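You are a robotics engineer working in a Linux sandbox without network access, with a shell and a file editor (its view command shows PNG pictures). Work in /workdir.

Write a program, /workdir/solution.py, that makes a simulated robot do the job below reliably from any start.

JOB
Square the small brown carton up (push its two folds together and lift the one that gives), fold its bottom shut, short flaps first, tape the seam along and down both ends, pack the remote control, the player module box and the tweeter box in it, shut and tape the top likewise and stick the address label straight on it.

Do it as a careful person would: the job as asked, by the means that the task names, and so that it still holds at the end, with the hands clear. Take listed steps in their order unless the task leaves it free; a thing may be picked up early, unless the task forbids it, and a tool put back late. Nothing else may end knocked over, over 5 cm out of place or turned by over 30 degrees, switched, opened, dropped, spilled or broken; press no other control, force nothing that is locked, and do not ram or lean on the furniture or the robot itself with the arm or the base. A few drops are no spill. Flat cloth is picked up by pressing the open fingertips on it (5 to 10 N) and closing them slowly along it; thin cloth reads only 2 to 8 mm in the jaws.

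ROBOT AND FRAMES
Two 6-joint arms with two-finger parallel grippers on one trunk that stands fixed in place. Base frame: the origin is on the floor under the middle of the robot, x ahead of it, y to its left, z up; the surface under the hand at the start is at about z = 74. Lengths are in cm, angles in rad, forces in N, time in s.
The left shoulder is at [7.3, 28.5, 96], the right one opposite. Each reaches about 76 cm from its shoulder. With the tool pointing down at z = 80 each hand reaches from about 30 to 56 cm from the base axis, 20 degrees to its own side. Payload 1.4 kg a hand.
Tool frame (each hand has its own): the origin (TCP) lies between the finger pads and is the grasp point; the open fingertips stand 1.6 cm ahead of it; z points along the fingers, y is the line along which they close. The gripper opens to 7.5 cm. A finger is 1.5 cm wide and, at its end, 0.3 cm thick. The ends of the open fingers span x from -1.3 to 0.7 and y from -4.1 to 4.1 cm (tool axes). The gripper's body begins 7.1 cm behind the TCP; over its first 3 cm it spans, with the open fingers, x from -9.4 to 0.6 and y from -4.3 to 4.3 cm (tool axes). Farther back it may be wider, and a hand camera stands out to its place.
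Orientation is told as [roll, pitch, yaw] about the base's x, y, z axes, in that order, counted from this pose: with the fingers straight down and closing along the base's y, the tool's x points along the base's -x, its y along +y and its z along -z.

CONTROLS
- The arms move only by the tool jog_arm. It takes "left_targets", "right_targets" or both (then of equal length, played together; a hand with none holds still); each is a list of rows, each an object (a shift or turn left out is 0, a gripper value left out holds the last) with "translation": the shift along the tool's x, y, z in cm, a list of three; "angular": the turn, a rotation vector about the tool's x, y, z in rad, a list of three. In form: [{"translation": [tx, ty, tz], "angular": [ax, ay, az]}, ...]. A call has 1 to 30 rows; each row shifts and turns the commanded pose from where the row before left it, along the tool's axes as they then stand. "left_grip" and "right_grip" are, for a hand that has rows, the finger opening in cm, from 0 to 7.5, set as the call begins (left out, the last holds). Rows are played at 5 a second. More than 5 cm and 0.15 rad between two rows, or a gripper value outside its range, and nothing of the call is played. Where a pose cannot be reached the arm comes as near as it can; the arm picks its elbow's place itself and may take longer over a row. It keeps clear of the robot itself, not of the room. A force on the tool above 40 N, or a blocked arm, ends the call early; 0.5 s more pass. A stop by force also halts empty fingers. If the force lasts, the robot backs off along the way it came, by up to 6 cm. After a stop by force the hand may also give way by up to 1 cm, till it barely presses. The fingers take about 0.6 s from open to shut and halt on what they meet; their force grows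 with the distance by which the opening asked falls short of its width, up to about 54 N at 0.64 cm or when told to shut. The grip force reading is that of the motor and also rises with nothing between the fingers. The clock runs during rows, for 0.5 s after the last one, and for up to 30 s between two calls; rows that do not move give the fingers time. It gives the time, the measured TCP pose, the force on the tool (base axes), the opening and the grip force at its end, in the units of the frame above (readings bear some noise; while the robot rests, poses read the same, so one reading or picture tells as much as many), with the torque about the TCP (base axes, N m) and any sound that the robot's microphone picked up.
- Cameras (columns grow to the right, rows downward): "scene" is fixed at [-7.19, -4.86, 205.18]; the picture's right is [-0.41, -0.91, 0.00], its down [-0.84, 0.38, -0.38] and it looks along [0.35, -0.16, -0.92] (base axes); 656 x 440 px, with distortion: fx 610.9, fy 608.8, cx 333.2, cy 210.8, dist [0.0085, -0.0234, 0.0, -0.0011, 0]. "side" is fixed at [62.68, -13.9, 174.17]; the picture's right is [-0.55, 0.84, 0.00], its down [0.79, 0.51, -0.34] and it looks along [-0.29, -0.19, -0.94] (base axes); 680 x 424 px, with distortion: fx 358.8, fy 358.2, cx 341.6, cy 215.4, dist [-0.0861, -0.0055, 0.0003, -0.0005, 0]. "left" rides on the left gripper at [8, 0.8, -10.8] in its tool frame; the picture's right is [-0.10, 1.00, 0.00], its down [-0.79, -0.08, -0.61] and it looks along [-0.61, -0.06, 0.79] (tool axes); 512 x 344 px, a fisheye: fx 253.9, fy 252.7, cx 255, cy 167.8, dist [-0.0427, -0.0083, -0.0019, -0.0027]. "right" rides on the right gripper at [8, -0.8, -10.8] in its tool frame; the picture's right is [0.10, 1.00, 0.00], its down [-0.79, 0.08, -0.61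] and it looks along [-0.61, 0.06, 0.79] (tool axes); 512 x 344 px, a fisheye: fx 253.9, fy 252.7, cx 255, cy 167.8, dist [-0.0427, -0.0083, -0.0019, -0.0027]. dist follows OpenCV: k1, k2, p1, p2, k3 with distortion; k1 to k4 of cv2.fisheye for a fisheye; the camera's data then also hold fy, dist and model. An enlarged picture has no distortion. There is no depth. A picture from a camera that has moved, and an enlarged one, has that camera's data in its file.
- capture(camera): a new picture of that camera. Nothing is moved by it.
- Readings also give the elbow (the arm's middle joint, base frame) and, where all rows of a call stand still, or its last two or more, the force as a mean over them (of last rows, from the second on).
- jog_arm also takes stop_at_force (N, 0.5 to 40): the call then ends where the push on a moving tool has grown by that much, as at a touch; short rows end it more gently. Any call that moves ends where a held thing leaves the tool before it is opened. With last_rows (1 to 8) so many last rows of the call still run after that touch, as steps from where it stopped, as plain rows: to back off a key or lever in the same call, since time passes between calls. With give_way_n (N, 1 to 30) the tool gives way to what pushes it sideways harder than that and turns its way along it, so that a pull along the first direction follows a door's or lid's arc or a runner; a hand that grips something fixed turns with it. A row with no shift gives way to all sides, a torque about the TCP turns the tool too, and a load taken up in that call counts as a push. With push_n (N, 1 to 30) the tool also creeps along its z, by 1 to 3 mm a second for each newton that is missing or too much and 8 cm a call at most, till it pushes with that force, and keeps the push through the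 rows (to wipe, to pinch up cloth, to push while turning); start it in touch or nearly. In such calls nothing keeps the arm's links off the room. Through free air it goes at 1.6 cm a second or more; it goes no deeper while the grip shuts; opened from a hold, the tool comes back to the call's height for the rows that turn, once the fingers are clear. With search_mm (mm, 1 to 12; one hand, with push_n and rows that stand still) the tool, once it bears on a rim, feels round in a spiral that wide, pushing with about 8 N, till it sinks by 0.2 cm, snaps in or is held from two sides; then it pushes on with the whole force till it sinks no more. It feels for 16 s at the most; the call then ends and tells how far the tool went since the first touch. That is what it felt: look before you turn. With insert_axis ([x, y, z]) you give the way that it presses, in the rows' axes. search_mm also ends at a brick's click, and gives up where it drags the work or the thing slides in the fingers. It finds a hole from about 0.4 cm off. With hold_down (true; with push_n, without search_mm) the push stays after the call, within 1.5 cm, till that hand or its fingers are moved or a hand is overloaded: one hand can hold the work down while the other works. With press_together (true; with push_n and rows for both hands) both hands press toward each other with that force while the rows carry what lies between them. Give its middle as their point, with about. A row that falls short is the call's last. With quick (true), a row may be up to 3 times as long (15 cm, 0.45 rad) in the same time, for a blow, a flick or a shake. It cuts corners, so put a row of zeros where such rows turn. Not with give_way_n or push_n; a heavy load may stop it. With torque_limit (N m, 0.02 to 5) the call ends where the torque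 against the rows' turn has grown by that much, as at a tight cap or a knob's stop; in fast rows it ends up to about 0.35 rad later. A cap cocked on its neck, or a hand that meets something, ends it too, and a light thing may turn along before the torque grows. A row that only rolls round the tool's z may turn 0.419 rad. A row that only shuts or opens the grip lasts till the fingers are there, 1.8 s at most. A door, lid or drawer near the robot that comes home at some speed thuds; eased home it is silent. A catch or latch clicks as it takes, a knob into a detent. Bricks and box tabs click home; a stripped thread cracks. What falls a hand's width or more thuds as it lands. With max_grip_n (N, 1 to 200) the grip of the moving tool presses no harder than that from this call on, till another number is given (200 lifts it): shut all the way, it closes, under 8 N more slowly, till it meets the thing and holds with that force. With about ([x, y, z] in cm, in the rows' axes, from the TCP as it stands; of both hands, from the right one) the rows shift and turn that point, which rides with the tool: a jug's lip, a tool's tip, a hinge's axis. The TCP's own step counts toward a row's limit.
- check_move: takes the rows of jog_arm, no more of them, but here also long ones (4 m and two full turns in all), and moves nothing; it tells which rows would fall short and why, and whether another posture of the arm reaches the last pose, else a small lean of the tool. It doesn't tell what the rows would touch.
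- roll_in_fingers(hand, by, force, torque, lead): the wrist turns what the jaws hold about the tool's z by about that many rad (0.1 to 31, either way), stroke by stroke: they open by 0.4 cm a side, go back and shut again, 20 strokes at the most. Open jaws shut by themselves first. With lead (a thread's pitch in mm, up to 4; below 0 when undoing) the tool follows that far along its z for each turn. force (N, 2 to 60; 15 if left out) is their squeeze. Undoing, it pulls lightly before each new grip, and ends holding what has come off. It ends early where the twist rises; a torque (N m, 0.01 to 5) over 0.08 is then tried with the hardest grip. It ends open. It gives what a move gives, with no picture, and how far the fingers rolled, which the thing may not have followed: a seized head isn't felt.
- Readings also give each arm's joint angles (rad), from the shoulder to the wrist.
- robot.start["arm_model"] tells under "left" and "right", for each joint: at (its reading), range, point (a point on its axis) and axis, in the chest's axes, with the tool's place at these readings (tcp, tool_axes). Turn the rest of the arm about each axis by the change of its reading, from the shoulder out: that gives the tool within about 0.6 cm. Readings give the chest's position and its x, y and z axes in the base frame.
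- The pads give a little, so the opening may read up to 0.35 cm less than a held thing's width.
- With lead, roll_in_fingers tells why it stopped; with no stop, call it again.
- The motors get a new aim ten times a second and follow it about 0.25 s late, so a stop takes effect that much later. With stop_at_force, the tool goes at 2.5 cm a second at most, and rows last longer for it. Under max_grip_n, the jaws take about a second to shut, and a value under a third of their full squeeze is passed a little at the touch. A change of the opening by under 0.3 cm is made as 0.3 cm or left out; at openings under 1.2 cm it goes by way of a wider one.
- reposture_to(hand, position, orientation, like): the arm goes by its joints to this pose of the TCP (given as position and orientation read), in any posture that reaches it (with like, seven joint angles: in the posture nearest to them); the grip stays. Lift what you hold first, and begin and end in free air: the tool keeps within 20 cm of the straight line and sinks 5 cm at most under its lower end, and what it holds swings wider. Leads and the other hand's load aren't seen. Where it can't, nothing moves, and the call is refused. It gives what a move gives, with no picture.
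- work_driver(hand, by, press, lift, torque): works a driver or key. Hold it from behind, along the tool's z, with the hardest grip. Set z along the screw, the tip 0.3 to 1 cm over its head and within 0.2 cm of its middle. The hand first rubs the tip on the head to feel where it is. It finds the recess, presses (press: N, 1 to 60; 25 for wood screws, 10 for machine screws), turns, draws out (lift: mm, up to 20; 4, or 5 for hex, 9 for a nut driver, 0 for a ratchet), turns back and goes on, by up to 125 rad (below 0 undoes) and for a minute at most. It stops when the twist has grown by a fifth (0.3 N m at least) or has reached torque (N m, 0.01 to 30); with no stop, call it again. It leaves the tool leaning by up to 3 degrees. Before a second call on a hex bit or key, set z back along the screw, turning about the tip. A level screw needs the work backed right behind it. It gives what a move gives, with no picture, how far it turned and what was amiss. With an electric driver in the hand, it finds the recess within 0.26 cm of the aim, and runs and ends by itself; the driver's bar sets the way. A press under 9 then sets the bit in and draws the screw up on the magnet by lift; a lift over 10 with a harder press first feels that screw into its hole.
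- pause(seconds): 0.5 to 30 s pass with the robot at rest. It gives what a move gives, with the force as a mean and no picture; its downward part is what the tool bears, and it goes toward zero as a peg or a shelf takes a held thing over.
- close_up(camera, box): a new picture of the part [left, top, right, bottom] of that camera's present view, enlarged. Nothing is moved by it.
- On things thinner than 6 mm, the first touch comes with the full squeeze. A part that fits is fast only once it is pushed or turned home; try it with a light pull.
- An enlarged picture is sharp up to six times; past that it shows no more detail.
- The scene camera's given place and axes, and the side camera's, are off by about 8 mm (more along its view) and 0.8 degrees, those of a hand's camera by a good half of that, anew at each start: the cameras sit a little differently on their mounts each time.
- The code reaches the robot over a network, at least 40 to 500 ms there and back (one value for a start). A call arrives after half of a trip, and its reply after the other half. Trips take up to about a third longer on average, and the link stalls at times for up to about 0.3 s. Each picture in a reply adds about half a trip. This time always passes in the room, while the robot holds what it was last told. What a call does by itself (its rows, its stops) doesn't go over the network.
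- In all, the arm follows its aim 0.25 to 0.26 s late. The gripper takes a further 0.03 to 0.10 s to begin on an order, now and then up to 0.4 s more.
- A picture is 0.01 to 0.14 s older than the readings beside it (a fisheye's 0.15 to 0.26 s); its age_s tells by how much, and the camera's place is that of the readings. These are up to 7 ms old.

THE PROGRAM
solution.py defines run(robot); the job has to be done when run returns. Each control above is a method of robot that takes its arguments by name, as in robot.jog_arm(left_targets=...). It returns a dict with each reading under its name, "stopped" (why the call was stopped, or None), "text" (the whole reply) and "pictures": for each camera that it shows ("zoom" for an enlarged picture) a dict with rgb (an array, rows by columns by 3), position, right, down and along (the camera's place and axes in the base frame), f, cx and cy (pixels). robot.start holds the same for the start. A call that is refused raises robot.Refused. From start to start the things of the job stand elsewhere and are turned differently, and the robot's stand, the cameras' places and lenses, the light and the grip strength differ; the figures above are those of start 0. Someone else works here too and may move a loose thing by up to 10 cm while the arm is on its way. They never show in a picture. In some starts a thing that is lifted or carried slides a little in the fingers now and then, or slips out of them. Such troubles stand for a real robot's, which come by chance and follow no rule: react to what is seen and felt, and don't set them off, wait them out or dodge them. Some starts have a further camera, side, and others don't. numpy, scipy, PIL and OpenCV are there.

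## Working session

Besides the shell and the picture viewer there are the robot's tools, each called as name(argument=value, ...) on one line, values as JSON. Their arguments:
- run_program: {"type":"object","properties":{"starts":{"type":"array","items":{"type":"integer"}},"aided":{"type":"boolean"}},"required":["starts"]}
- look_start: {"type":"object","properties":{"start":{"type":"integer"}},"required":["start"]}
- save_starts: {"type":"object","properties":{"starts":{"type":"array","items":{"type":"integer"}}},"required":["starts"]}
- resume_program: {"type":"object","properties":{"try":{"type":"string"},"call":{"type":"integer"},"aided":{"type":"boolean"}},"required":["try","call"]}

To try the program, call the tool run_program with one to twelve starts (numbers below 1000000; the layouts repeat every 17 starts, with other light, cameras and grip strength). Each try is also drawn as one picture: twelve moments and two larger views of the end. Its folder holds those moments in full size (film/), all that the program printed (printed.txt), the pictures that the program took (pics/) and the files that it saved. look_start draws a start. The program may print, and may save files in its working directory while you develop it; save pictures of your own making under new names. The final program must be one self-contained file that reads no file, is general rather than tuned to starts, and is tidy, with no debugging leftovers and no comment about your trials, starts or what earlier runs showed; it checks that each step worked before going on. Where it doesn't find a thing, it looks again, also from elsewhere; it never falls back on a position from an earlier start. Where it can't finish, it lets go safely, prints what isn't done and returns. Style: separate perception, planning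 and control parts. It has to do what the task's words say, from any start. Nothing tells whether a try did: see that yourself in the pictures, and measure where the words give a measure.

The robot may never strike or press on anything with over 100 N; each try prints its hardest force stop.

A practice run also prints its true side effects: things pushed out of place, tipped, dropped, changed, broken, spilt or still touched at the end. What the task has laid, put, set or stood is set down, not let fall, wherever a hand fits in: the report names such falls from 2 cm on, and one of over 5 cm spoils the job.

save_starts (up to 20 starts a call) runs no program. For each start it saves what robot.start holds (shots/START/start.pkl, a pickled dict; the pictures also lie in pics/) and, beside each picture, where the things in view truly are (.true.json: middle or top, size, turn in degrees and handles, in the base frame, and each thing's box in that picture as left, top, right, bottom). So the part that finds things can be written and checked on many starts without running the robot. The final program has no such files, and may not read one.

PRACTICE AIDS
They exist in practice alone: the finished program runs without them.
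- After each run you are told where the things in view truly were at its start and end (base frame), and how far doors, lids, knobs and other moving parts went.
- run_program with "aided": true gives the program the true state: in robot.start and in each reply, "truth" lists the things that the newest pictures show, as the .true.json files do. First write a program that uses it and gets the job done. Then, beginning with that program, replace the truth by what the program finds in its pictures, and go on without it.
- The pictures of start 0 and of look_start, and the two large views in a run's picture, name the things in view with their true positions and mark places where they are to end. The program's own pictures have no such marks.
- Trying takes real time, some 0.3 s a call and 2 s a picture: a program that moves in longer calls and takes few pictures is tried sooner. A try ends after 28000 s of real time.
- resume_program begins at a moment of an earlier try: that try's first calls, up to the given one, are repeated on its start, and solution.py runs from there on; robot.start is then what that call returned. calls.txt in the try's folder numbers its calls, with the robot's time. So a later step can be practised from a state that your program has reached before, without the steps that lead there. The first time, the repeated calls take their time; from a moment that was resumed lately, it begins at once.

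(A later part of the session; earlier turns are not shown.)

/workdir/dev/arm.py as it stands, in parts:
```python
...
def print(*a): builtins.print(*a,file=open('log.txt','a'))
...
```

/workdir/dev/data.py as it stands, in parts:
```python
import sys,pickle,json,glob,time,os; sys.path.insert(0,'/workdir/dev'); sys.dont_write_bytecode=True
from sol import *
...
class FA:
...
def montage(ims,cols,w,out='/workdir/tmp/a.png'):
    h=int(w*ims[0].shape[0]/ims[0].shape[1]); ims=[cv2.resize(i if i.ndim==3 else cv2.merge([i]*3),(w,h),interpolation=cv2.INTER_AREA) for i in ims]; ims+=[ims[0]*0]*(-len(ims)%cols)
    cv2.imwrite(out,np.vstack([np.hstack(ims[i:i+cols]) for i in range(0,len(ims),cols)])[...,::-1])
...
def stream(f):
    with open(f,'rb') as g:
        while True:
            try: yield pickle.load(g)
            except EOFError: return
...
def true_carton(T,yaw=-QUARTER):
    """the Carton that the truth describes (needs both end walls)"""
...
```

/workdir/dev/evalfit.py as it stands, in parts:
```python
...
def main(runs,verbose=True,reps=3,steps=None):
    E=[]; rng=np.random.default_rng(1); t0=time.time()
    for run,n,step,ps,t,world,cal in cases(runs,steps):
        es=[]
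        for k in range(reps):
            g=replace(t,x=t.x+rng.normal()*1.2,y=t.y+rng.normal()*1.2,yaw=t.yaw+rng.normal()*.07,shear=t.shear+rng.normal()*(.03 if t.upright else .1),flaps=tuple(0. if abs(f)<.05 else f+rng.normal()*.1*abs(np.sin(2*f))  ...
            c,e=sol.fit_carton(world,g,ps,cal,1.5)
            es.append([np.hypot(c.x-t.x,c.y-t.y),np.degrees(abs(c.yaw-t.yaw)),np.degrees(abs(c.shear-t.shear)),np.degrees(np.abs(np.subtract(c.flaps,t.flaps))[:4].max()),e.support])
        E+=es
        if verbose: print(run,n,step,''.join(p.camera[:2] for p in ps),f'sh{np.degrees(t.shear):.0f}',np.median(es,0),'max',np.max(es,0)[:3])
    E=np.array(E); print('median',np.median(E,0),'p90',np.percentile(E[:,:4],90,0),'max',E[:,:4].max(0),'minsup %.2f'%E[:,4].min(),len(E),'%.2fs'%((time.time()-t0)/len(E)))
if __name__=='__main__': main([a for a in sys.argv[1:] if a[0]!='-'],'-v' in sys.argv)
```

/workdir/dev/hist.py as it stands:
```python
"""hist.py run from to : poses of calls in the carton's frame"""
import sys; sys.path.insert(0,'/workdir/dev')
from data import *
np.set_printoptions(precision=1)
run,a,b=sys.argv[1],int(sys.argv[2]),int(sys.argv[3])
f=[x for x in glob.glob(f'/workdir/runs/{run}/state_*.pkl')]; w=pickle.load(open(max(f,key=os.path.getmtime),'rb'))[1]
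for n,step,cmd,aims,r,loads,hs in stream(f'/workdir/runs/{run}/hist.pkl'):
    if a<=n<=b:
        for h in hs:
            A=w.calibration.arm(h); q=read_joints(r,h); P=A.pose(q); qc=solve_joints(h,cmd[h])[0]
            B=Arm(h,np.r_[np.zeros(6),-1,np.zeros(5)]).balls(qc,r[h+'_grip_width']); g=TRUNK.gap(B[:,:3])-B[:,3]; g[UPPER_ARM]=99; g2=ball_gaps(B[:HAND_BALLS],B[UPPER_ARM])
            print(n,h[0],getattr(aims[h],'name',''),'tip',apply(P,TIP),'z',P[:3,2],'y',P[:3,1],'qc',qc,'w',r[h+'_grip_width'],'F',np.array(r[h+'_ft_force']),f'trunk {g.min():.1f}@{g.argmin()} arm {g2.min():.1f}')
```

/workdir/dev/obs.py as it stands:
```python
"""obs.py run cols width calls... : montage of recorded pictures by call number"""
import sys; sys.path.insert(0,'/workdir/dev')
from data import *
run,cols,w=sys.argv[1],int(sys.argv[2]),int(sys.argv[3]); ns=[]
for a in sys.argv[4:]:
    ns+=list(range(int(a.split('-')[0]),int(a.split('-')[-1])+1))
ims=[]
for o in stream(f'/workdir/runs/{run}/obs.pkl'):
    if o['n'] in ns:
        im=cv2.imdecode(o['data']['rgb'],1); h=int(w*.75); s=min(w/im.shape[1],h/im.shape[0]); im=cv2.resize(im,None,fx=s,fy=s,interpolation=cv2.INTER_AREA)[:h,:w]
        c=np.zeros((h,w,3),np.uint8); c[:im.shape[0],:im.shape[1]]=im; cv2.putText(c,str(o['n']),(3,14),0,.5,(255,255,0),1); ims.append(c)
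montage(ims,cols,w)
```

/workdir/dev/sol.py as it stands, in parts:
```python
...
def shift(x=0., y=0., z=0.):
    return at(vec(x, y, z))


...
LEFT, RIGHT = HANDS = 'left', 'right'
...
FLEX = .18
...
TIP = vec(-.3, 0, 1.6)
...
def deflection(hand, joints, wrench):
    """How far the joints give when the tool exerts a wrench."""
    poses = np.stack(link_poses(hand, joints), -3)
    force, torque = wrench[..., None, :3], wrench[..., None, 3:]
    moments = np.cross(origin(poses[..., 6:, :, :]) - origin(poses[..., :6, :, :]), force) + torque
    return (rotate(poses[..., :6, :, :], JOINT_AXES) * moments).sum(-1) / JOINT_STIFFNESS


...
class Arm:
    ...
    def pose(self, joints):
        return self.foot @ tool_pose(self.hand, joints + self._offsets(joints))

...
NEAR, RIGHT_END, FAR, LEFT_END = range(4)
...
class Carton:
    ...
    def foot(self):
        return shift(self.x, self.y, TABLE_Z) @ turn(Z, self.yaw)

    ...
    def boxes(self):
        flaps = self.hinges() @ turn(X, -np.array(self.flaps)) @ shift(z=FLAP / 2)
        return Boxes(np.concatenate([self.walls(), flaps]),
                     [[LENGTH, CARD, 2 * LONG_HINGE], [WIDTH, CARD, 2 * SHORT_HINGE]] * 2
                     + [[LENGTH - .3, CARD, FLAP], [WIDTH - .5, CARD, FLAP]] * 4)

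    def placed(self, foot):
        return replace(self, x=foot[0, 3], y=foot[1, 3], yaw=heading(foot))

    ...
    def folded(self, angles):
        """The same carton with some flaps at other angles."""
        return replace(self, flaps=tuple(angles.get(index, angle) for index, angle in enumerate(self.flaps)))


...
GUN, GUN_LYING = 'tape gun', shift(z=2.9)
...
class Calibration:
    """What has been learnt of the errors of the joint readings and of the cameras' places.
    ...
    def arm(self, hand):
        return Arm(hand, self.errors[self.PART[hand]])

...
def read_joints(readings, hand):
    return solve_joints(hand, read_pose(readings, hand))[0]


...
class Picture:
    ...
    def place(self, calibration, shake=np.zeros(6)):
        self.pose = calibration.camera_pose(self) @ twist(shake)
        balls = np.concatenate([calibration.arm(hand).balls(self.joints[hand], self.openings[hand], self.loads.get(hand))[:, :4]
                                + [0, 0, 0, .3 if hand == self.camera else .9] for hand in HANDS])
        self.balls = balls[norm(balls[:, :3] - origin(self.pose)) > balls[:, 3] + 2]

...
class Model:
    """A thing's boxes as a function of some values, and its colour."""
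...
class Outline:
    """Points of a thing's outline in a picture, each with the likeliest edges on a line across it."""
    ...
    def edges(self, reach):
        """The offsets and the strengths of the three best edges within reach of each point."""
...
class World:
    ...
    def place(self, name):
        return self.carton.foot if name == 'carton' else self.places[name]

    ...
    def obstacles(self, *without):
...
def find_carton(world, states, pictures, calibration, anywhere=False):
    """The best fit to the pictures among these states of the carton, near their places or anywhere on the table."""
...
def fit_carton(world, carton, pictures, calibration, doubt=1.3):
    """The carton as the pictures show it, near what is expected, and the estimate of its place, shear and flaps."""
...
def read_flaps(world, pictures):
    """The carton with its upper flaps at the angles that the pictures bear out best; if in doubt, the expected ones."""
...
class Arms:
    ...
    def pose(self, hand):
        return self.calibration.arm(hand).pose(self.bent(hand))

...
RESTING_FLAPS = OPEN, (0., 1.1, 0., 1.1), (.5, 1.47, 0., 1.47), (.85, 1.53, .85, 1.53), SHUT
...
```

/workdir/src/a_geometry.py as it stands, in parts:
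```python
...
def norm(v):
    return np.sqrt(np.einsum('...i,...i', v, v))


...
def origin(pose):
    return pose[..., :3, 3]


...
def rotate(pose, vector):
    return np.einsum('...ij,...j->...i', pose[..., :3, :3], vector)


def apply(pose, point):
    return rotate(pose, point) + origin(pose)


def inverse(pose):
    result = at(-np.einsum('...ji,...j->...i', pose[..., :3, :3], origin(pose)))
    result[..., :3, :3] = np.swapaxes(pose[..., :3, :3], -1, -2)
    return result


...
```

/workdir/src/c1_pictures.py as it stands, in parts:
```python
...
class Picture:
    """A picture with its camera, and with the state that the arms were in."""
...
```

```bash
cd /workdir && python3 dev/obs.py 069_start2 4 380 342-345 && cp tmp/a.png tmp/b.png && python3 dev/obs.py 069_start3 4 380 409-412 && python3 -c "
import cv2,numpy as np
cv2.imwrite('/workdir/tmp/a.png',np.vstack([cv2.imread('/workdir/tmp/b.png'),cv2.imread('/workdir/tmp/a.png')]))"; grep -h "held thing left" runs/06[3-9]*/log.txt | grep right | cut -c1-60 | tr '\n' ';'; python3 dev/hist.py 069_start2 326 334 | cut -c1-170
```

```text
426 TEXT stop 11 (right hand): the held thing left the tool;329 TEXT stop 6 (right hand): the held thing left the tool;61 TEXT stop 5 (right hand): the held thing left the tool;334 TEXT stop 17 (right hand): the held thing left the tool;57 TEXT stop 5 (right hand): the held thing left the tool;384 TEXT heard: thud / stop 10 (right hand): the held thing ;330 r lower tip [ 29.1 -48.8  74.5] z [ 0.3  0.1 -1. ] y [ 0.4 -0.9 -0. ] qc [-1.   0.4  2.4  0.2 -0.3  1.8] w 2.18 F [ 0.2  1.1 -0.3] trunk 4.4@16 arm 11.7
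331 r lift tip [ 29.3 -48.8  83. ] z [ 0.3  0.1 -1. ] y [ 0.4 -0.9 -0. ] qc [-1.   0.4  2.4  0.2 -0.3  1.8] w 2.18 F [ 1.5 -0.1 -6.2] trunk 4.4@16 arm 11.7
333 r  tip [ 36.2 -47.8  96.8] z [ 0.7 -0.5 -0.6] y [0.7 0.6 0.4] qc [-1.   0.1  2.3  0.6 -0.3  1.8] w 2.18 F [ 0.3 -0.7 -5. ] trunk 6.6@16 arm 13.1
334 r  tip [ 42.6 -30.4 107.1] z [ 1.  -0.1 -0.2] y [ 0.   1.  -0.1] qc [-0.5 -0.4  2.4  0.1  0.1  0.5] w 0.0 F [ 0.9 -0.1 -0.7] trunk 12.6@32 arm 12.0
```

View /workdir/tmp/a.png

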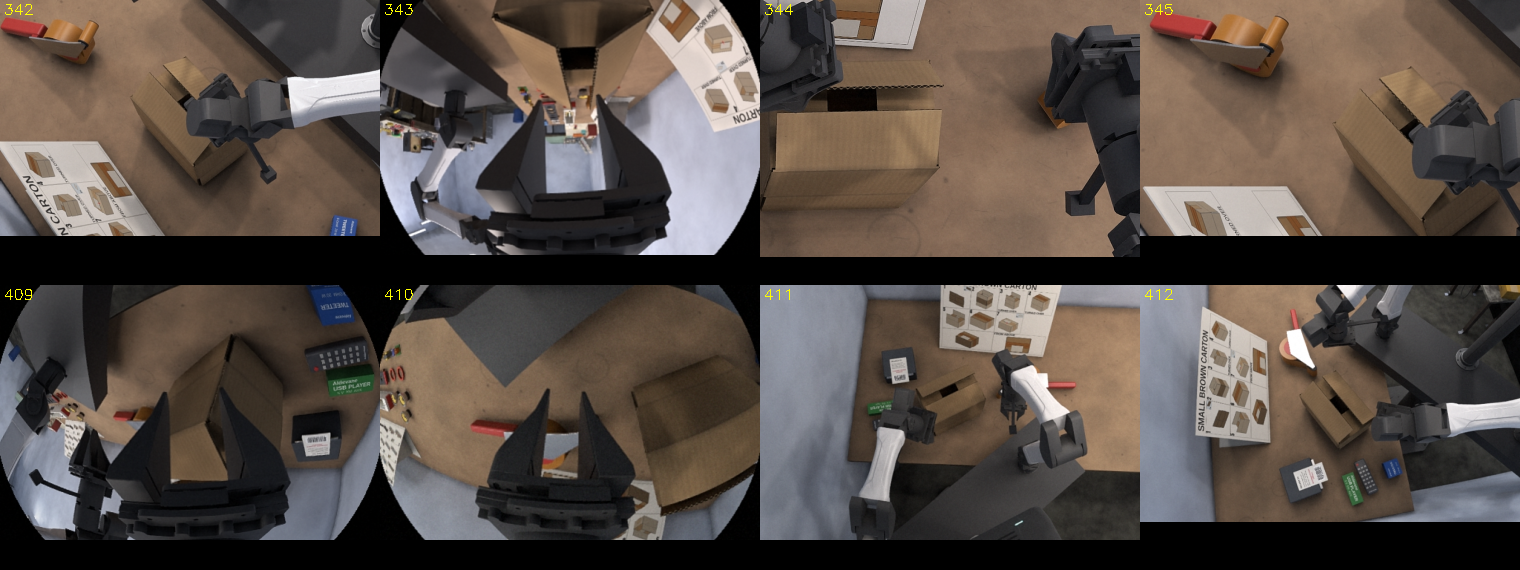

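```bash
cd /workdir
python3 - <<'EOF'
import sys; sys.path.insert(0,'/workdir/dev')
from data import *
ims=[]
for s,n in ((13,191),(14,249),(7,332),(5,252)):
    O=[o for o in stream(f'/workdir/runs/069_start{s}/obs.pkl') if n-14<=o['n']<=n and o['camera']=='right'][-2:]
    for o in O:
        im=cv2.imdecode(o['data']['rgb'],1)[40:280,100:420].copy(); cv2.putText(im,f"{s}:{o['n']}",(3,14),0,.5,(255,255,0),1); ims.append(im)
montage(ims,4,380)
EOF
python3 dev/hist.py 069_start13 181 188 | cut -c1-150; python3 dev/hist.py 069_start14 240 246 | cut -c1-150
```

```text
185 r ready tip [ 41.1 -19.8  95.1] z [ 0.1 -0.  -1. ] y [ 0.  1. -0.] qc [-0.1  0.2  1.7  1.  -0.5 -0.1] w 7.49 F [-8.  -2.6 -4.8] trunk 15.9@30 arm 
186 r fold tip [ 42.5 -16.1  90.8] z [ 0.1  0.  -1. ] y [0. 1. 0.] qc [0.3 0.5 1.2 1.4 0.  0.3] w 7.49 F [ 3.8 -0.5 10.4] trunk 15.9@37 arm 11.8
187 l leave tip [41.1 -7.  95. ] z [ 0.2 -0.6 -0.8] y [ 0.2  0.8 -0.6] qc [-0.7  0.5  1.6  0.4  0.3 -0.8] w 0.0 F [-0.8 -0.4 -2.5] trunk 14.8@30 arm 1
243 r ready tip [ 41.3 -19.3  95.1] z [ 0.1 -0.  -1. ] y [ 0.  1. -0.] qc [-0.1  0.2  1.7  1.  -0.5 -0. ] w 7.5 F [-6.8 -2.5 -2.7] trunk 16.6@30 arm 1
244 r fold tip [ 42.6 -15.6  90.7] z [ 0.1  0.  -1. ] y [0. 1. 0.] qc [0.3 0.5 1.2 1.4 0.  0.3] w 7.5 F [-7.7 -4.6  5.6] trunk 15.8@37 arm 11.9
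245 l leave tip [40.5 -6.8 94.9] z [ 0.2 -0.6 -0.8] y [ 0.2  0.8 -0.6] qc [-0.7  0.6  1.6  0.4  0.3 -0.8] w 0.0 F [ 4.3 -3.2 -0.8] trunk 14.4@30 arm 1
```

View /workdir/tmp/a.png

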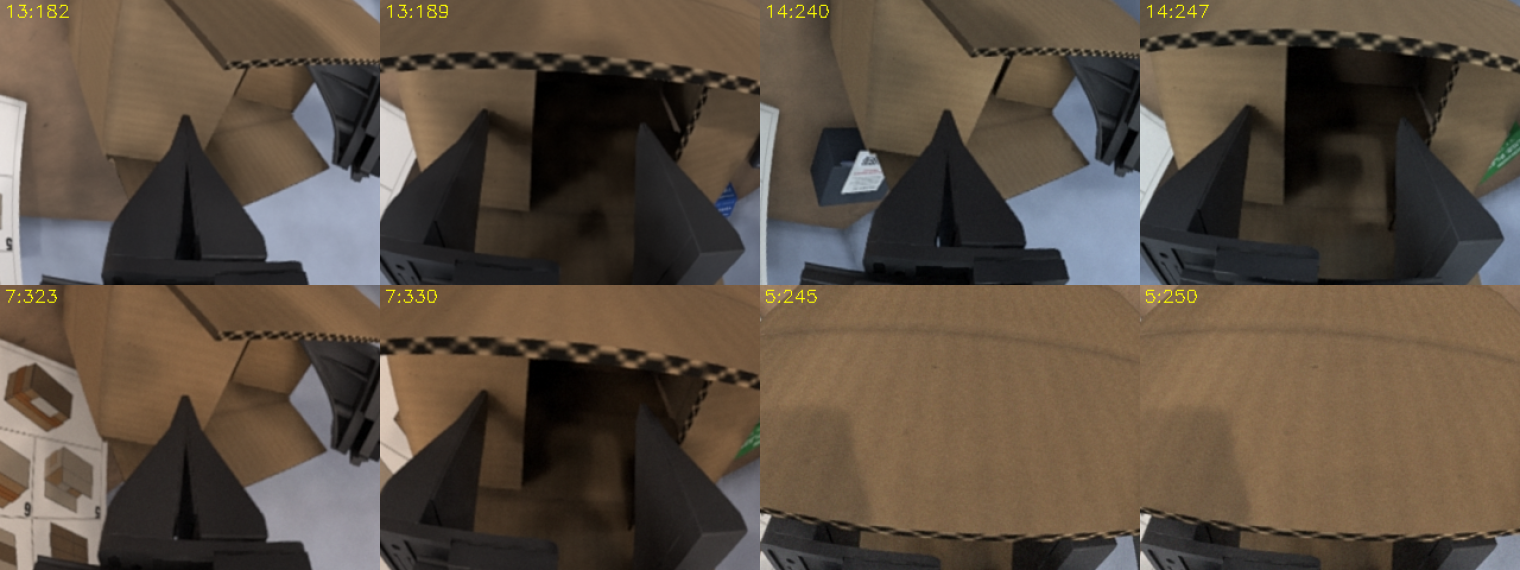

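```bash
cd /workdir; cat > tmp/hold.py <<'EOF'
import sys,glob; sys.path.insert(0,'/workdir/dev')
from data import *
import harness
for d in sorted(glob.glob(f'/workdir/runs/{sys.argv[1]}_start*')):
    H=list(stream(d+'/hist.pkl')); O={o['n']:o for o in stream(d+'/obs.pkl')}
    try: cal=pickle.load(open(d+'/state_seal1.pkl','rb'))[1].calibration
    except Exception: continue
    for i,(n,step,cmd,aims,r,loads,hs) in enumerate(H):
        if getattr(aims[LEFT],'name','')=='leave' and hs==[LEFT] and r['right_grip_width']>7 and aims[RIGHT].wrench[2]<-5:
            T={}
            for k in range(n+1,n+5):
                if k in O: T.update({a:O[k]['truth'][a] for a in O[k]['fresh'] if a in O[k]['truth']})
            try: c=true_carton(T)
            except Exception as e: print(d[-8:],n,'no truth'); continue
            q=read_joints(r,RIGHT); P=cal.arm(RIGHT).pose(q-FLEX*deflection(RIGHT,q,aims[RIGHT].wrench))
            print(d[-7:],step,n,'tip',apply(inverse(c.top)@P,TIP).round(1),'aim',apply(inverse(c.top)@aims[RIGHT].pose,TIP).round(1),'ff',rotate(inverse(c.top),aims[RIGHT].wrench[:3]).round(1),np.degrees(c.flaps[1:4:2]).round())
EOF
python3 tmp/hold.py 069; grep -n "def read_flaps" -B2 -A42 src/c5_things.py
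```

```text
_start0 seal1 207 tip [ 0.6  0.  -0.4] aim [ 0.7 -0.  -0.3] ff [-1.2  0.4 -6. ] [93. 92.]
start13 seal1 187 tip [1.5 0.1 0.2] aim [ 1.5 -0.6 -0.3] ff [-1.2  0.4 -6. ] [88. 68.]
start13 seal1 251 tip [ 1.2 -0.1  0.1] aim [ 1.4 -0.6 -0.3] ff [-1.2  0.4 -6. ] [91. 87.]
start14 seal1 245 tip [ 0.9 -0.1  0.2] aim [ 0.9 -0.6 -0.3] ff [-1.2  0.4 -6. ] [88. 68.]
_start2 seal1 192 tip [ 0.3 -0.3 -1. ] aim [ 0.4 -0.1 -0.2] ff [-1.2  0.4 -6. ] [98. 98.]
_start3 seal1 207 tip [1.5 0.1 0.4] aim [ 1.5 -0.9 -0.4] ff [-1.2  0.5 -6. ] [86. 87.]
_start3 seal1 271 tip [ 1.  -0.1  0.3] aim [ 1.4 -1.1 -0.4] ff [-1.2  0.5 -6. ] [87. 87.]
_start5 seal1 243 tip [ 0.8 -1.2 -0.9] aim [ 0.8 -0.6 -0.2] ff [-1.2  0.4 -6. ] [103.  93.]
_start7 seal1 328 tip [ 0.7 -0.6 -0.3] aim [ 1.   0.1 -0.3] ff [-1.2  0.4 -6. ] [92. 66.]
_start7 seal1 381 tip [ 0.6 -0.2 -0. ] aim [ 0.8  0.3 -0.3] ff [-1.2  0.4 -6. ] [87. 87.]
_start7 seal3 853 tip [ 0.2 -0.3 -0.1] aim [ 0.2  0.2 -0.3] ff [-1.2  0.4 -6. ] [86. 87.]
_start9 seal1 174 tip [ 0.8 -0.3 -0.5] aim [ 0.8 -0.3 -0.3] ff [-1.2  0.4 -6. ] [93. 92.]
_start9 seal3 724 tip [ 0.  -0.5 -0.7] aim [ 0.1 -0.1 -0.3] ff [-1.2  0.4 -6. ] [94. 94.]
116-
117-
118:def read_flaps(world, pictures):
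119-    """The carton with its upper flaps at the angles that the pictures bear out best; if in doubt, the expected ones."""
120-    carton, obstacles, angles = world.carton, world.obstacles('carton'), QUARTER - span(0, 1.9, .1)
121-
122-    def evidence(boxes):
123-        outlines = [Outline(picture, Model(None, 'card', 1.), boxes, obstacles) for picture in pictures]
124-        return sum(((strengths * np.exp(-offsets ** 2 / 12)).max(1) - .25).sum()
125-                   for offsets, strengths in (outline.edges(6) for outline in outlines if len(outline.pixels) > 4))
126-
127-    shut = carton.folded(dict(enumerate(SHUT)))
128-    if carton.is_shut and sum(tape_at(shut.top @ shift(span(-8.8, 8.8, 2.9)), shut, pictures)) > 1:
129-        return shut
130-    for flap in (NEAR, FAR, RIGHT_END, LEFT_END):
131-        trials = np.r_[carton.flaps[flap], angles]
132-        scores = [evidence(carton.folded({flap: angle}).boxes()) for angle in trials] - 2 * (trials != trials[0])
133-        carton = carton.folded({flap: trials[np.argmax(scores - np.minimum(30 * abs(trials - trials[0]), 12))]})
134-    return carton
135-
136-
137-def shows_packed(carton, name, pictures):
138-    """Whether a good part of a thing's colour shows inside the open carton."""
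139-    points = apply(carton.foot, patch(LENGTH - 1, WIDTH - 1, 3 * Z))
140-    return any(likeness(pick(picture.colours, picture.project(points[picture.shows(points, carton.boxes())])), GOODS[name][1]).sum() > 36
141-               for picture in pictures)
142-
143-
144-def fit_label(world, expected, droop, pictures, calibration):
145-    """The label's pose near an expected one, or None. It hangs down from its free end by about this droop, which is left out."""
146-    def varied(along, across, yaw, pitch=0.):
147-        return expected @ shift(-LABEL_HOLD) @ turn(Z, yaw) @ turn(Y, pitch) @ shift(LABEL_HOLD + along, across)
148-
149-    for picture in pictures:
150-        picture.loads = {}
151-    estimate = fit(Model(lambda *values: standing(varied(*values), LABEL), 'white'), pictures,
152-                   Estimate.guess(calibration, [0, 0, 0, droop], [1.2, 1.2, .15, .01 + droop / 3]), world.obstacles('carton', 'label'))
153-    return varied(*estimate.values[:3]) if estimate.support > .35 else None
154-
155-
156-def calibrate(world, calibration, pictures):
157-    """Learn the errors of arms and cameras from many views of the flat carton. Tells whether enough of them agree."""
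158-    model = Model(lambda x, y, yaw: Carton(x, y, yaw, shear=FLAT).boxes(), 'card')
159-    obstacles, agreeing = world.obstacles('carton'), []
160-    prior = estimate = Estimate.guess(calibration, planar(world.carton.foot), [2, 2, .1])
```

```bash
cd /workdir; cat src/c3_fit.py | sed -n 1,125p; sed -n 1,116p src/c5_things.py
```

```text
# =============================================================================
# Perception: fitting the outline of a thing to pictures
# =============================================================================

ERRORS = len(Calibration.DOUBT)
HAND_SHAKE, FIXED_SHAKE = np.array([.12] * 3 + [.004] * 3), np.array([.08] * 3 + [.0003] * 3)
EDGE_NOISE = 2.5
COLOUR_STEP = np.float32([.12, .03, .16])


@dataclass
class Model:
    """A thing's boxes as a function of some values, and its colour."""
    boxes: callable
    colour: str
    inner_edges: float = 0.


@dataclass
class Estimate:
    """The calibration's errors followed by a thing's values, with their joint certainty.

    The support is the share of the outline in view that was found in the pictures.
    """
    mean: np.ndarray
    certainty: np.ndarray
    support: float = 0.
    edges: int = 0

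    @staticmethod
    def guess(calibration, values, doubt):
        return Estimate(np.r_[calibration.surveyed, values],
                        block_diag(calibration.certainty, np.diag(np.asarray(doubt, float) ** -2)))

    @property
    def values(self):
        return self.mean[ERRORS:]

    @property
    def errors(self):
        return self.mean[:ERRORS]


def leading(certainty, count):
    """The certainty of the first values alone."""
    return np.linalg.inv(np.linalg.inv(certainty)[:count, :count])


def contours(boxes, eye):
    """Points on the edges that bound the boxes as seen from the eye: their box, their place in it, the way out."""
    found = []
    for number, (size, seen_from) in enumerate(zip(boxes.sizes, apply(inverse(boxes.poses), eye))):
        for axis in np.flatnonzero(size > 1.5):
            along, one, two = np.roll(np.eye(3), -axis, 0)
            count = int(size[axis] ** .8 * 1.4)
            for faces in product((one, -one), (two, -two)):
                corner = sum(faces) * size / 2
                if ((seen_from - corner) @ faces[0] > 0) != ((seen_from - corner) @ faces[1] > 0):
                    out = (seen_from - corner) @ one * two - (seen_from - corner) @ two * one
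                    found += [(number, corner + along * size[axis] * ((step + .5) / count - .5), out * (out @ sum(faces)), along)
                              for step in range(count)]
    numbers, places, outward, along = map(np.array, zip(*found))
    return numbers, places, rotate(boxes.poses[numbers], unit(outward)), rotate(boxes.poses[numbers], along)


class Outline:
    """Points of a thing's outline in a picture, each with the likeliest edges on a line across it."""

    def __init__(self, picture, model, boxes, obstacles):
        self.picture, self.colour = picture, model.colour
        eye = origin(picture.pose)
        numbers, places, outward, along = contours(boxes, eye)
        points = apply(boxes.poses[numbers], places)
        outer = ~boxes.hide(eye, eye + 3 * (points + .04 * outward - eye)) & ~boxes.hide(eye, eye + 3 * (points + .7 * outward - eye))
        weights = np.where(outer, 1., model.inner_edges)
        used = (weights > 0) & picture.shows(points + .04 * outward + .05 * unit(eye - points), obstacles + boxes)
        self.numbers, self.places, self.outer, self.weights = numbers[used], places[used], outer[used], weights[used]
        self.pixels = picture.project(points[used])
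        self.normals = unit(picture.project((points + .1 * along)[used]) - self.pixels)[:, ::-1] * [1, -1]
        self.normals *= np.sign((self.normals * (picture.project((points + .1 * outward)[used]) - self.pixels)).sum(1))[:, None]

    def offsets(self, cameras, poses):
        """How far out, in pixels, the points come to lie for other poses of the camera or of the boxes."""
        points = apply((self.picture.pose @ inverse(cameras))[..., None, :, :], apply(poses[..., self.numbers, :, :], self.places))
        return ((self.picture.project(points) - self.pixels) * self.normals).sum(-1)

    def edges(self, reach):
        """The offsets and the strengths of the three best edges within reach of each point."""
        lines = self.pixels[:, None] + np.arange(-reach - 4, reach + 5)[:, None] * self.normals[:, None]
        aside = self.normals[:, None, ::-1] * [2, -2]
        colours = sum(cv2.remap(self.picture.colours, np.float32(lines + side * aside), None, cv2.INTER_LINEAR)
                      for side in (-1, 0, 1)) / 3
        step = norm((colours[:, 2:-4] - colours[:, 4:-2]) / COLOUR_STEP)
        before, step, after = step[:, :-2], step[:, 1:-1], step[:, 2:]
        alike = likeness((colours[:, :-2] + colours[:, 1:-1] + colours[:, 2:]) / 3, self.colour)
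        strengths = (alike[:, :-6] * (1 - np.where(self.outer, .85, 0)[:, None] * alike[:, 6:]) * step ** 2 / (step ** 2 + .3)
                     * (step > np.maximum(before, after)) * pick(self.picture.valid, lines[:, 4:-4]))
        offsets = np.arange(-reach, reach + 1) + np.clip((after - before) / (4 * step - 2 * before - 2 * after + 1e-9), -.5, .5)
        best = np.argsort(-strengths, 1)[:, :3]
        return np.take_along_axis(offsets, best, 1), np.take_along_axis(strengths, best, 1) * self.weights[:, None]


def align(slopes, offsets, strengths, centre, certainty, blur):
    """The change of the unknowns that best lays the points on their edges, its certainty, and each point's support."""
    def nearest(changes, width, some=slice(None)):
        misses = offsets[some] - (changes @ slopes[some].T)[..., None]
        supports = strengths[some] * np.exp(-np.float32(misses / width) ** 2 / 2)
        best = supports.argmax(-1)[..., None]
        return np.take_along_axis(misses, best, -1)[..., 0], np.take_along_axis(supports, best, -1)[..., 0]

    def merit(changes, width, skip=1):
        strain = ((changes - centre) @ certainty * (changes - centre)).sum(1)
        return nearest(changes, width, slice(None, None, skip))[1].sum(1) * skip - .5 * strain

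    changes = np.zeros((1, len(centre)))
    if blur > 3:
        spread = np.linalg.cholesky(np.linalg.inv(certainty))
        _, effects, ways = np.linalg.svd(slopes @ spread, full_matrices=False)
        ways = ways[effects > effects[0] / 7] @ spread.T
        trials = centre + 1.2 * np.random.default_rng(0).normal(size=(1500, len(ways))) @ ways
        changes = np.vstack([changes, trials[np.argsort(-merit(trials, blur, len(slopes) // 200 + 1))[:10]]])
    for width in np.geomspace(blur, 1.5, 7):
        misses, supports = nearest(changes, width)


# =============================================================================
# Perception: recognising the things
# =============================================================================

def gun_shape(pose):
    """The red parts of the gun: its hub and its handle."""
    hub = Boxes(pose @ at(HUB) @ turn(Z, np.arange(6) * np.pi / 6), [[2 * HUB_RADIUS, 1.9, .1]] * 6)
    return hub + Boxes(pose @ shift(-8.95, HANDLE_Y, -.55), [12.9, HANDLE_WIDTH, 2.8])


# For each thing: its pattern, its colour, and its boxes of that colour as a function of its place.
LOOKS = {'leaflet': (LEAFLET_PATTERN, 'white', lambda foot: standing(foot @ turn(X, -LEAFLET_LEAN), LEAFLET)),
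         GUN: (GUN_PATTERN, 'red', lambda foot: gun_shape(foot @ GUN_LYING)),
         'label': (LABEL_PATTERN, 'white', lambda foot: standing(foot @ shift(z=LABEL_Z), LABEL)),
         **{name: (goods_pattern(name), colour, partial(standing, size=size)) for name, (size, colour) in GOODS.items()}}
ALL_YAWS = np.arange(48) * np.pi / 24


def find_table(world, pictures):
    """Find the table with the walls along it, and roughly the leaflet that stands at its back."""
    world.table, world.depth = Overview(pictures).table()
    along, deep, _ = np.moveaxis(apply(inverse(world.table), MAP), -1, 0)
    place, score = Overview(pictures).match(LEAFLET_PATTERN, heading(world.table) + span(-.25, .25, .05),
                                            (deep > 25) & (deep < 56) & (along > 20))
    if score > .15:
        world.places['leaflet'] = on_table(*place)
        world.table, world.depth = Overview(pictures, bulk('leaflet', world.places['leaflet'])).table()


def find_clutter(world, pictures):
    """Boxes over whatever else lies on the table."""
    obstacles = world.obstacles()
    odd = (Overview(pictures, obstacles).evidence('brown', 1) < -.4) & (world.inset(MAP) > 4) & ((obstacles + TRUNK).gap(MAP) > 8)
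    cells = [(MAP[rows, columns][0, 0], MAP[rows, columns][-1, -1])
             for rows, columns in ndimage.find_objects(ndimage.label(ndimage.binary_opening(odd, np.ones((2, 2))))[0])]
    return Boxes([at((low + high) / 2 + 2 * Z) for low, high in cells], [high - low + [2, 2, 4] for low, high in cells])


def search(world, name, pattern, yaws, pictures):
    """Where on the table a thing is likeliest, or None."""
    obstacles = world.obstacles(name)
    place, score = Overview(pictures, obstacles).match(pattern, yaws, (world.inset(MAP) > 1) & (obstacles.gap(MAP + Z) > 1))
    return on_table(*place) if score > .2 else None


def recognise(world, name, pictures, calibration, anywhere=False):
    """Fit a thing's outline near its last place, or anywhere on the table, and note where it is. Tells whether it was found."""
    if name == 'carton':
        carton, estimate = find_carton(world, [world.carton], pictures, calibration, anywhere)
        if estimate.support > .4:
            world.carton, calibration.errors = carton, estimate.errors
        return estimate.support > .4
    pattern, colour, shape = LOOKS[name]
    guess, doubt = (search(world, name, pattern, ALL_YAWS, pictures), 2) if anywhere else (world.places[name], 1.3)
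    if guess is None:
        return False
    estimate = fit(Model(lambda *place: shape(on_table(*place)), colour), pictures,
                   Estimate.guess(calibration, planar(guess), [doubt, doubt, doubt / 9]), world.obstacles(name))
    if estimate.support > .35:
        world.places[name], calibration.errors = on_table(*estimate.values), estimate.errors
    return estimate.support > .35


def find_carton(world, states, pictures, calibration, anywhere=False):
    """The best fit to the pictures among these states of the carton, near their places or anywhere on the table."""
    def best(fits):
        return max(fits, key=lambda found: found[1].support)

    def from_afar(carton):
        return fit_carton(world, fit_carton(world, carton, pictures, calibration, 3)[0], pictures, calibration)

    if not anywhere:
        near = best(fit_carton(world, state, pictures, calibration) for state in states)
        return near if near[1].support > .48 else best([near, *map(from_afar, states)])
    trials = list(states)
    for state in states:
        flat = state.shear < .2
        guess = search(world, 'carton', carton_pattern(state), state.yaw + (span(-1.2, 1.2, .05) if flat else span(-.7, .7, .1)), pictures)
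        if guess is not None:
            trials += [replace(state.placed(guess), yaw=yaw) for yaw in [heading(guess), *([] if flat else state.yaw + span(-.35, .35, .35))]]
    return best(map(from_afar, trials))


def fit_carton(world, carton, pictures, calibration, doubt=1.3):
    """The carton as the pictures show it, near what is expected, and the estimate of its place, shear and flaps."""
    def varied(x, y, yaw, shear, *flaps):
        return replace(carton, x=x, y=y, yaw=yaw, shear=shear, flaps=flaps)

    flat = carton.shear < .1
    doubts = [doubt, doubt, doubt / 14, .005 if flat else .02 if max(carton.flaps) > 1.4 else .1]
    doubts += [.003 if flat else .015 + .12 * abs(np.sin(2 * angle)) for angle in carton.flaps]
    prior = Estimate.guess(calibration, [*planar(carton.foot), carton.shear, *carton.flaps], doubts)
    estimate = fit(Model(lambda *values: varied(*values).boxes(), 'card', 0 if flat else .3), pictures, prior, world.obstacles('carton'))
    return varied(*estimate.values), estimate


def tape_at(spots, carton, pictures):
    """At which of these poses on the carton there is tape. It is redder than the card beside it."""
    def contrast(picture, spot):
        strips = [apply(spot, vec(*grid([-.5, 0, .5], np.outer([-1, 1], aside).ravel()), .1)) for aside in ([.7, 1.3], [3.4, 4])]
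        shown = [picture.shows(points, carton.boxes()) for points in strips]
        if min(map(sum, shown)) < 6 or unit(apply(inverse(spot), origin(picture.pose)))[2] < .2:
            return 0
        middle, beside = (pick(picture.colours, picture.project(points[some])) @ [1, -2, 0] for points, some in zip(strips, shown))
        return np.median(middle) - np.median(beside)

    return [max(contrast(picture, spot) for picture in pictures) > .055 for spot in spots]


def shows_tape(carton, pictures):
    """Whether tape runs up the right end wall and along the seam past its middle."""
    wall = carton.top @ shift(LENGTH / 2 + CARD) @ turn(Y, QUARTER)
    return all(tape_at([*wall @ shift([3.9, 1.6]), *carton.top @ shift([8.8, 5.9, 3, 0])], carton, pictures))
```

```bash
cd /workdir && cat > dev/flapset.py <<'EOF'
"""collect (world, pictures, true flaps) of upright-carton fits -> tmp/flapset.pkl"""
import sys,glob; sys.path.insert(0,'/workdir/dev')
from data import *
out=open('/workdir/tmp/flapset.pkl','wb'); k=0
for d in sum((sorted(glob.glob(f'/workdir/runs/{r}_start*')) for r in sys.argv[1:]),[]):
    F=[f for f in stream(d+'/fits.pkl') if f[7].upright and not f[4] and f[1].startswith(('seal','pack'))]
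    O={o['n']:o for o in stream(d+'/obs.pkl')}; last=None
    for n,step,ns,st,_,world,cal,c,sup,o in F:
        T={}
        for m in ns: T.update({a:O[m]['truth'][a] for a in O[m]['fresh'] if a in O[m]['truth']})
        try: t=true_carton(T,c.yaw)
        except Exception: continue
        if norm(origin(t.foot)-origin(c.foot))>1 or sum(k.endswith(('bottom flap' if step in('seal1','seal2') else 'top flap')) for k in T)<4: continue
        key=(step,)+tuple(np.round(np.array(t.flaps[:4])/.1))+tuple(np.round(np.array(O[ns[0]]['readings']['right_position'])/5))
        if key==last: continue
        last=key; cal.errors=fit_carton(world,c,load:=[Picture(O[m]['camera'],{**O[m]['data'],'rgb':cv2.imdecode(O[m]['data']['rgb'],1)},FA(O[m]['readings'],O[m]['loads'],O[m].get('bent')),cal) for m in ns],cal)[1].errors
        if t.is_shut and k%3: k+=1; continue
        pickle.dump((d[-11:],n,step,world,cal,c,t,sup,[O[m] for m in ns],[p.pose for p in load]),out); k+=1
print(k)
EOF
time python3 dev/flapset.py 069; ls -la tmp/flapset.pkl; sed -n 125,192p src/c3_fit.py | grep -n "def fit" -A40 | head -60 | cut -d- -f2- | cut -c1-170; grep -n "def likeness" -B12 -A8 src/c1_pictures.py | cut -d- -f2- | cut -c1-170; grep -n "def shows" -A14 src/c1_pictures.py | cut -d- -f2- | cut -c1-170
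```

```text
259
-rw-r--r-- 1 agent agent 279168396 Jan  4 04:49 tmp/flapset.pkl
10:def fit(model, pictures, prior, obstacles=Boxes(), start=None):
    """Improve an estimate by pictures. Without a start that is close already, search as far as its doubt goes."""
    known = len(prior.mean)
    shakes = np.concatenate([HAND_SHAKE if picture.camera in HANDS else FIXED_SHAKE for picture in pictures])
    centre, certainty = np.r_[prior.mean, 0 * shakes], block_diag(prior.certainty, np.diag(shakes ** -2))
    unknowns = np.r_[prior.mean if start is None else start, 0 * shakes]
    for sweep in range(3):
        values, nudge = unknowns[ERRORS:known], 1e-4
        boxes = model.boxes(*values)
        nudged = np.array([model.boxes(*other).poses for other in values + nudge * np.eye(len(values))])
        found, blur = [], 2.5
        for number, picture in enumerate(pictures):
            shake = known + 6 * number + np.arange(6)
            picture.place(Calibration(unknowns[:ERRORS]), unknowns[shake])
            outline = Outline(picture, model, boxes, obstacles)
            if len(outline.pixels) < 5:
                continue
            columns = np.r_[Calibration.PART[picture.camera], shake]
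            cameras = np.array([Calibration(other[:ERRORS]).camera_pose(picture) @ twist(other[shake])
                                for other in unknowns + nudge * np.eye(len(unknowns))[columns]])
            slopes = np.zeros((len(outline.pixels), len(unknowns)))
            slopes[:, columns] = outline.offsets(cameras, boxes.poses).T / nudge
            slopes[:, ERRORS:known] = outline.offsets(picture.pose, nudged).T / nudge
            reach = 7
            if sweep == 0 and start is None:
                doubt = np.sqrt((slopes @ np.linalg.inv(certainty) * slopes).sum(1).mean())
                reach, blur = int(np.clip(3.5 * doubt, 7, 70)), max(blur, min(doubt / 3, 6))
            found.append((slopes, *outline.edges(reach), outline.outer))
        if not found:
            return replace(prior, support=0., edges=0)
        slopes, offsets, strengths, outer = map(np.concatenate, zip(*found))
        change, gained, supports = align(slopes, offsets, strengths, centre - unknowns, certainty, blur)
        unknowns = unknowns + change
    return Estimate(unknowns[:known], leading(gained, known), supports[outer].sum() / (outer.sum() + 3), outer.sum())


def find_mount(calibration, pictures):
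    """Learn how a hand's camera sits from where its pictures show the tips of the open fingers."""
    picture, hand = pictures[0], pictures[0].camera
    tips = vec(.68, [-3.9, 3.9], 1.6)

           'brown': ((-.14, -.045, -1.3), (.26, .13, .8)),
           'tape': ((.24, .04, -1.3), (1.5, .5, 1)),
           'white': ((-.52, -.15, .3), (-.22, -.02, 2)),
           'dark': ((-.7, -.2, -2), (-.28, -.04, .1)),
           'grey': ((-.58, -.18, -1), (-.25, -.04, .45)),
           'green': ((-.9, .08, -1.5), (-.15, .9, .8)),
           'blue': ((-2.5, -.7, -1.5), (-.85, -.15, .5)),
           'red': ((.03, -.7, -1.2), (1.8, -.14, .8))}
# How much colder card looks the deeper it is in the shade.
SHADE = np.float32([.08, .035, 0])


79:def likeness(colours, kind):
    """From 0 to 1: how well colours fit a kind."""
    low, high = np.float32(COLOURS[kind])
    if kind == 'card':
        colours = colours - SHADE * np.minimum(colours[..., 2:], 0)
    return np.clip((np.minimum(colours - low, high - colours) / np.float32([.08, .03, .2])).min(-1) + .5, 0, 1)


class Picture:
141:    def shows(self, points, obstacles=Boxes()):
        """Which points are in the picture and not hidden by the robot or the obstacles."""
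        shown = pick(self.valid, self.project(points)) > 0
        eye, points = origin(self.pose), points[shown]
        centres, radii = np.float32(self.balls[:, :3] - eye), np.float32(self.balls[:, 3])
        along = np.float32(unit(points - eye)) @ centres.T
        behind_arm = (along > np.sqrt(norm(centres) ** 2 - radii ** 2)) & (along < np.float32(norm(points - eye))[:, None])
        shown[shown] = ~behind_arm.any(1) & ~(obstacles + TRUNK).hide(eye, points)
        return shown


def pick(image, pixels):
    """The nearest pixels' values; outside the image, those of its border."""
    columns = np.clip(pixels[..., 0] + .5, 0, image.shape[1] - 1).astype(np.int32)
    return image[np.clip(pixels[..., 1] + .5, 0, image.shape[0] - 1).astype(np.int32), columns]
real	1m52.134s
user	3m7.654s
sys	0m1.037s
```

```bash
cd /workdir && cat >> dev/data.py <<'EOF'
def flapset(keep=lambda r:True):
    for r in stream('/workdir/tmp/flapset.pkl'):
        if not keep(r): continue
        run,n,step,world,cal,c,t,sup,O,poses=r
        P=[Picture(o['camera'],{**o['data'],'rgb':cv2.imdecode(o['data']['rgb'],1)},FA(o['readings'],o['loads'],o.get('bent')),cal) for o in O]
        for p,pose in zip(P,poses): p.place(cal); p.pose=pose
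        yield run,n,step,world,cal,c,t,sup,P
EOF
cat > tmp/rf.py <<'EOF'
import sys; sys.path.insert(0,'/workdir/dev')
from data import *
ims=[]
for run,n,step,world,cal,c,t,sup,P in flapset(lambda r:(r[0][-2:],r[1]) in (('13',191),('14',249),('t7',332),('13',208))):
    ob=world.obstacles('carton'); print(run,n,'sup %.2f'%sup,'fit off',apply(inverse(t.top),origin(c.top)).round(1),np.degrees(t.flaps[:4]).round())
    flap=LEFT_END if n!=208 else RIGHT_END
    for p in P:
        row=[]
        for a in np.radians([55,60,65,70,75,80,85,90,95]):
            o=Outline(p,Model(None,'card',1.),c.folded({flap:a}).boxes(),ob); m=o.numbers==4+flap
            if len(o.pixels)<5: continue
            off,st=o.edges(6); s=(st*np.exp(-off**2/12)).max(1)-.25
            row.append('%5.1f(%4.1f/%2d)'%(s.sum(),s[m].sum(),m.sum()))
        print(p.camera[:2],*row)
        if p.camera in('right','scene'):
            im=p.rgb.copy() if hasattr(p,'rgb') else None
            o=Outline(p,Model(None,'card',1.),c.folded({flap:t.flaps[flap]}).boxes(),ob)
            if im is not None:
                for q in o.pixels: cv2.circle(im,tuple(np.int32(q)),2,(0,255,255),-1)
                ims.append(im)
if ims: montage(ims,4,400)
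print([k for k in vars(p)])
EOF
python3 tmp/rf.py
```

```text
069_start13 191 sup 0.60 fit off [-0.2  0.1 -0. ] [ 0. 88. -1. 68.]
le  23.0( 1.6/17)  24.1( 2.6/17)  25.4( 4.2/16)  23.2( 2.0/ 5)  22.3( 0.7/ 4)  22.5( 0.6/ 4)  22.8( 0.7/ 5)  22.5( 0.5/ 6)  22.4( 0.4/ 8)
ri  28.4( 2.6/11)  28.6( 2.6/11)  29.8( 3.5/12)  29.2( 3.4/11)  31.2( 1.8/12)  32.1( 1.8/12)  33.5( 2.6/12)  33.7( 2.8/12)  34.9( 3.1/13)
sc  14.8( 5.6/14)  14.5( 5.6/14)  16.1( 6.6/14)  17.9( 8.4/14)  18.7( 8.2/12)  19.2( 8.3/12)  19.1( 8.1/12)  19.9( 8.0/12)  20.0( 7.3/11)
si  60.0( 0.0/ 0)  60.0( 0.0/ 0)  60.0( 0.0/ 0)  60.0( 0.0/ 0)  60.0( 0.0/ 0)  60.0( 0.0/ 0)  60.0( 0.0/ 0)  60.0( 0.0/ 0)  60.0( 0.0/ 0)
069_start13 208 sup 0.63 fit off [-0.   0.2 -0. ] [ 5. 65. -1. 68.]
le  19.3(-0.2/11)  21.8( 1.8/10)  18.8(-1.0/10)  18.0(-1.5/ 9)  18.0(-1.5/ 8)  18.1(-1.2/ 6)  18.6( 0.0/ 0)  18.6( 0.0/ 0)  18.6( 0.0/ 0)
ri  24.0( 2.4/19)  27.8( 5.9/19)  31.5( 9.7/18)  31.5( 9.1/18)  29.1( 6.8/18)  28.3( 5.9/18)  28.5( 6.2/18)  29.3( 7.2/18)  29.4( 7.3/17)
sc  31.6( 0.0/ 0)  31.6( 0.0/ 0)  31.6( 0.0/ 0)  31.6( 0.0/ 0)  31.6( 0.0/ 0)  31.6( 0.0/ 0)  31.6( 0.0/ 0)  31.6( 0.0/ 0)  31.6( 0.0/ 0)
si  50.6( 5.6/13)  52.5( 7.1/13)  52.9( 7.6/13)  50.5( 4.6/12)  47.1( 1.2/12)  46.3( 0.3/11)  46.2( 0.0/11)  45.6(-0.4/10)  45.2(-0.9/10)
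069_start14 249 sup 0.49 fit off [-0.  -0.2 -0. ] [-0. 88. -1. 68.]
le  24.2( 4.5/16)  23.7( 4.0/16)  20.6( 0.9/ 4)  22.4( 2.8/ 5)  21.9( 1.7/ 4)  20.9( 1.0/ 4)  21.1( 0.8/ 4)  21.5( 1.2/ 5)  21.4( 1.0/ 8)
ri   9.2( 2.4/13)   9.9( 2.5/13)  13.8( 3.0/13)   9.6( 3.9/13)   6.9( 2.0/15)   7.1( 1.9/15)   7.1( 1.1/16)   8.4( 1.2/16)   9.5( 1.9/16)
sc  20.7( 1.3/ 8)  22.2( 2.8/ 8)  23.5( 4.1/ 8)  24.2( 4.7/ 8)  24.9( 5.1/ 8)  23.0( 3.1/ 5)  22.3( 2.5/ 5)  21.2( 1.4/ 5)  19.9( 0.0/ 5)
si  47.9( 3.1/ 5)  47.9( 3.1/ 5)  48.7( 3.1/ 5)  48.6( 3.1/ 5)  49.2( 3.7/ 6)  49.2( 3.6/ 6)  49.1( 3.6/ 6)  49.1( 3.6/ 6)  49.1( 3.5/ 6)
/069_start7 332 sup 0.54 fit off [-0.   0.1 -0. ] [-0. 92. -1. 66.]
le  14.9( 1.7/19)  14.8( 1.6/19)  16.1( 2.9/ 6)  16.1( 2.4/ 6)  15.9( 2.0/ 6)  14.7( 0.7/ 6)  15.3( 0.4/ 5)  16.4( 0.7/ 7)  16.5(-0.1/ 8)
ri  30.7( 2.1/11)  30.6( 2.0/10)  32.4( 4.4/10)  29.5( 2.8/10)  29.1( 2.2/10)  27.4( 1.7/12)  26.1( 1.7/11)  25.6( 1.7/11)  26.6( 2.0/11)
sc  61.7( 3.5/11)  62.8( 4.5/11)  63.0( 4.7/10)  63.3( 5.0/10)  62.3( 4.0/10)  61.7( 3.4/ 9)  60.3( 1.7/ 3)  60.2( 1.5/ 3)  59.2( 0.5/ 3)
si  44.1( 4.5/ 8)  44.1( 4.5/ 8)  44.0( 4.4/ 8)  43.8( 4.3/ 8)  43.7( 4.1/ 8)  43.6( 4.0/ 8)  43.4( 3.8/ 8)  43.2( 3.6/ 8)  43.1( 3.5/ 8)
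['camera', 'rgb', 'focal', 'centre', 'fisheye', 'distortion', 'joints', 'openings', 'loads', 'given', 'valid', 'pose', 'balls', 'colours']
```

```bash
cd /workdir && cat > tmp/rf2.py <<'EOF'
import sys; sys.path.insert(0,'/workdir/dev')
from data import *
import sol
part=int(sys.argv[1]); bad=0; N=0; sups=[]
for i,(run,n,step,world,cal,c,t,sup,P) in enumerate(flapset(lambda r:r[1]%2==part and not (r[0][-2:]=='14' and r[1]>330) and not (r[0][-2:]=='t5' and r[1]>400))):
    if t.is_shut: continue
    tr=np.array(t.flaps[:4])
    for prior in (tr,)+tuple(np.array(f) for f in RESTING_FLAPS[1:] if max(abs(np.array(f)-tr)[::2])>.3)[:2]:
        cc,e=find_carton(world,[c.folded(dict(enumerate(prior))).placed(c.foot@shift(.8,.3))],P,cal)
        world.carton=cc
        for p in P: p.place(Calibration(e.errors))
        r=np.array(read_flaps(world,P).flaps[:4]); N+=1
        err=abs(np.minimum(r,1.57)-np.minimum(tr,1.57))
        if max(err[::2])>.25 or (prior is tr and (e.support<.45 or max(err)>.25)): print(run[-7:],n,'prior',np.degrees(prior).round(),'sup %.2f'%e.support,'read',np.degrees(r).round(),'true',np.degrees(tr).round()); bad+=1
print(bad,N)
EOF
python3 tmp/rf2.py 0 > tmp/o0.txt & python3 tmp/rf2.py 1 > tmp/o1.txt; wait; cat tmp/o0.txt tmp/o1.txt | sed 's/\. / /g; s/\.\]/]/g; s/  */ /g' | cut -c1-120
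```

```text
Still running in the background as job /tmp/bash_jobs.1000/5fec8c7ae952 (pid 10793).
```

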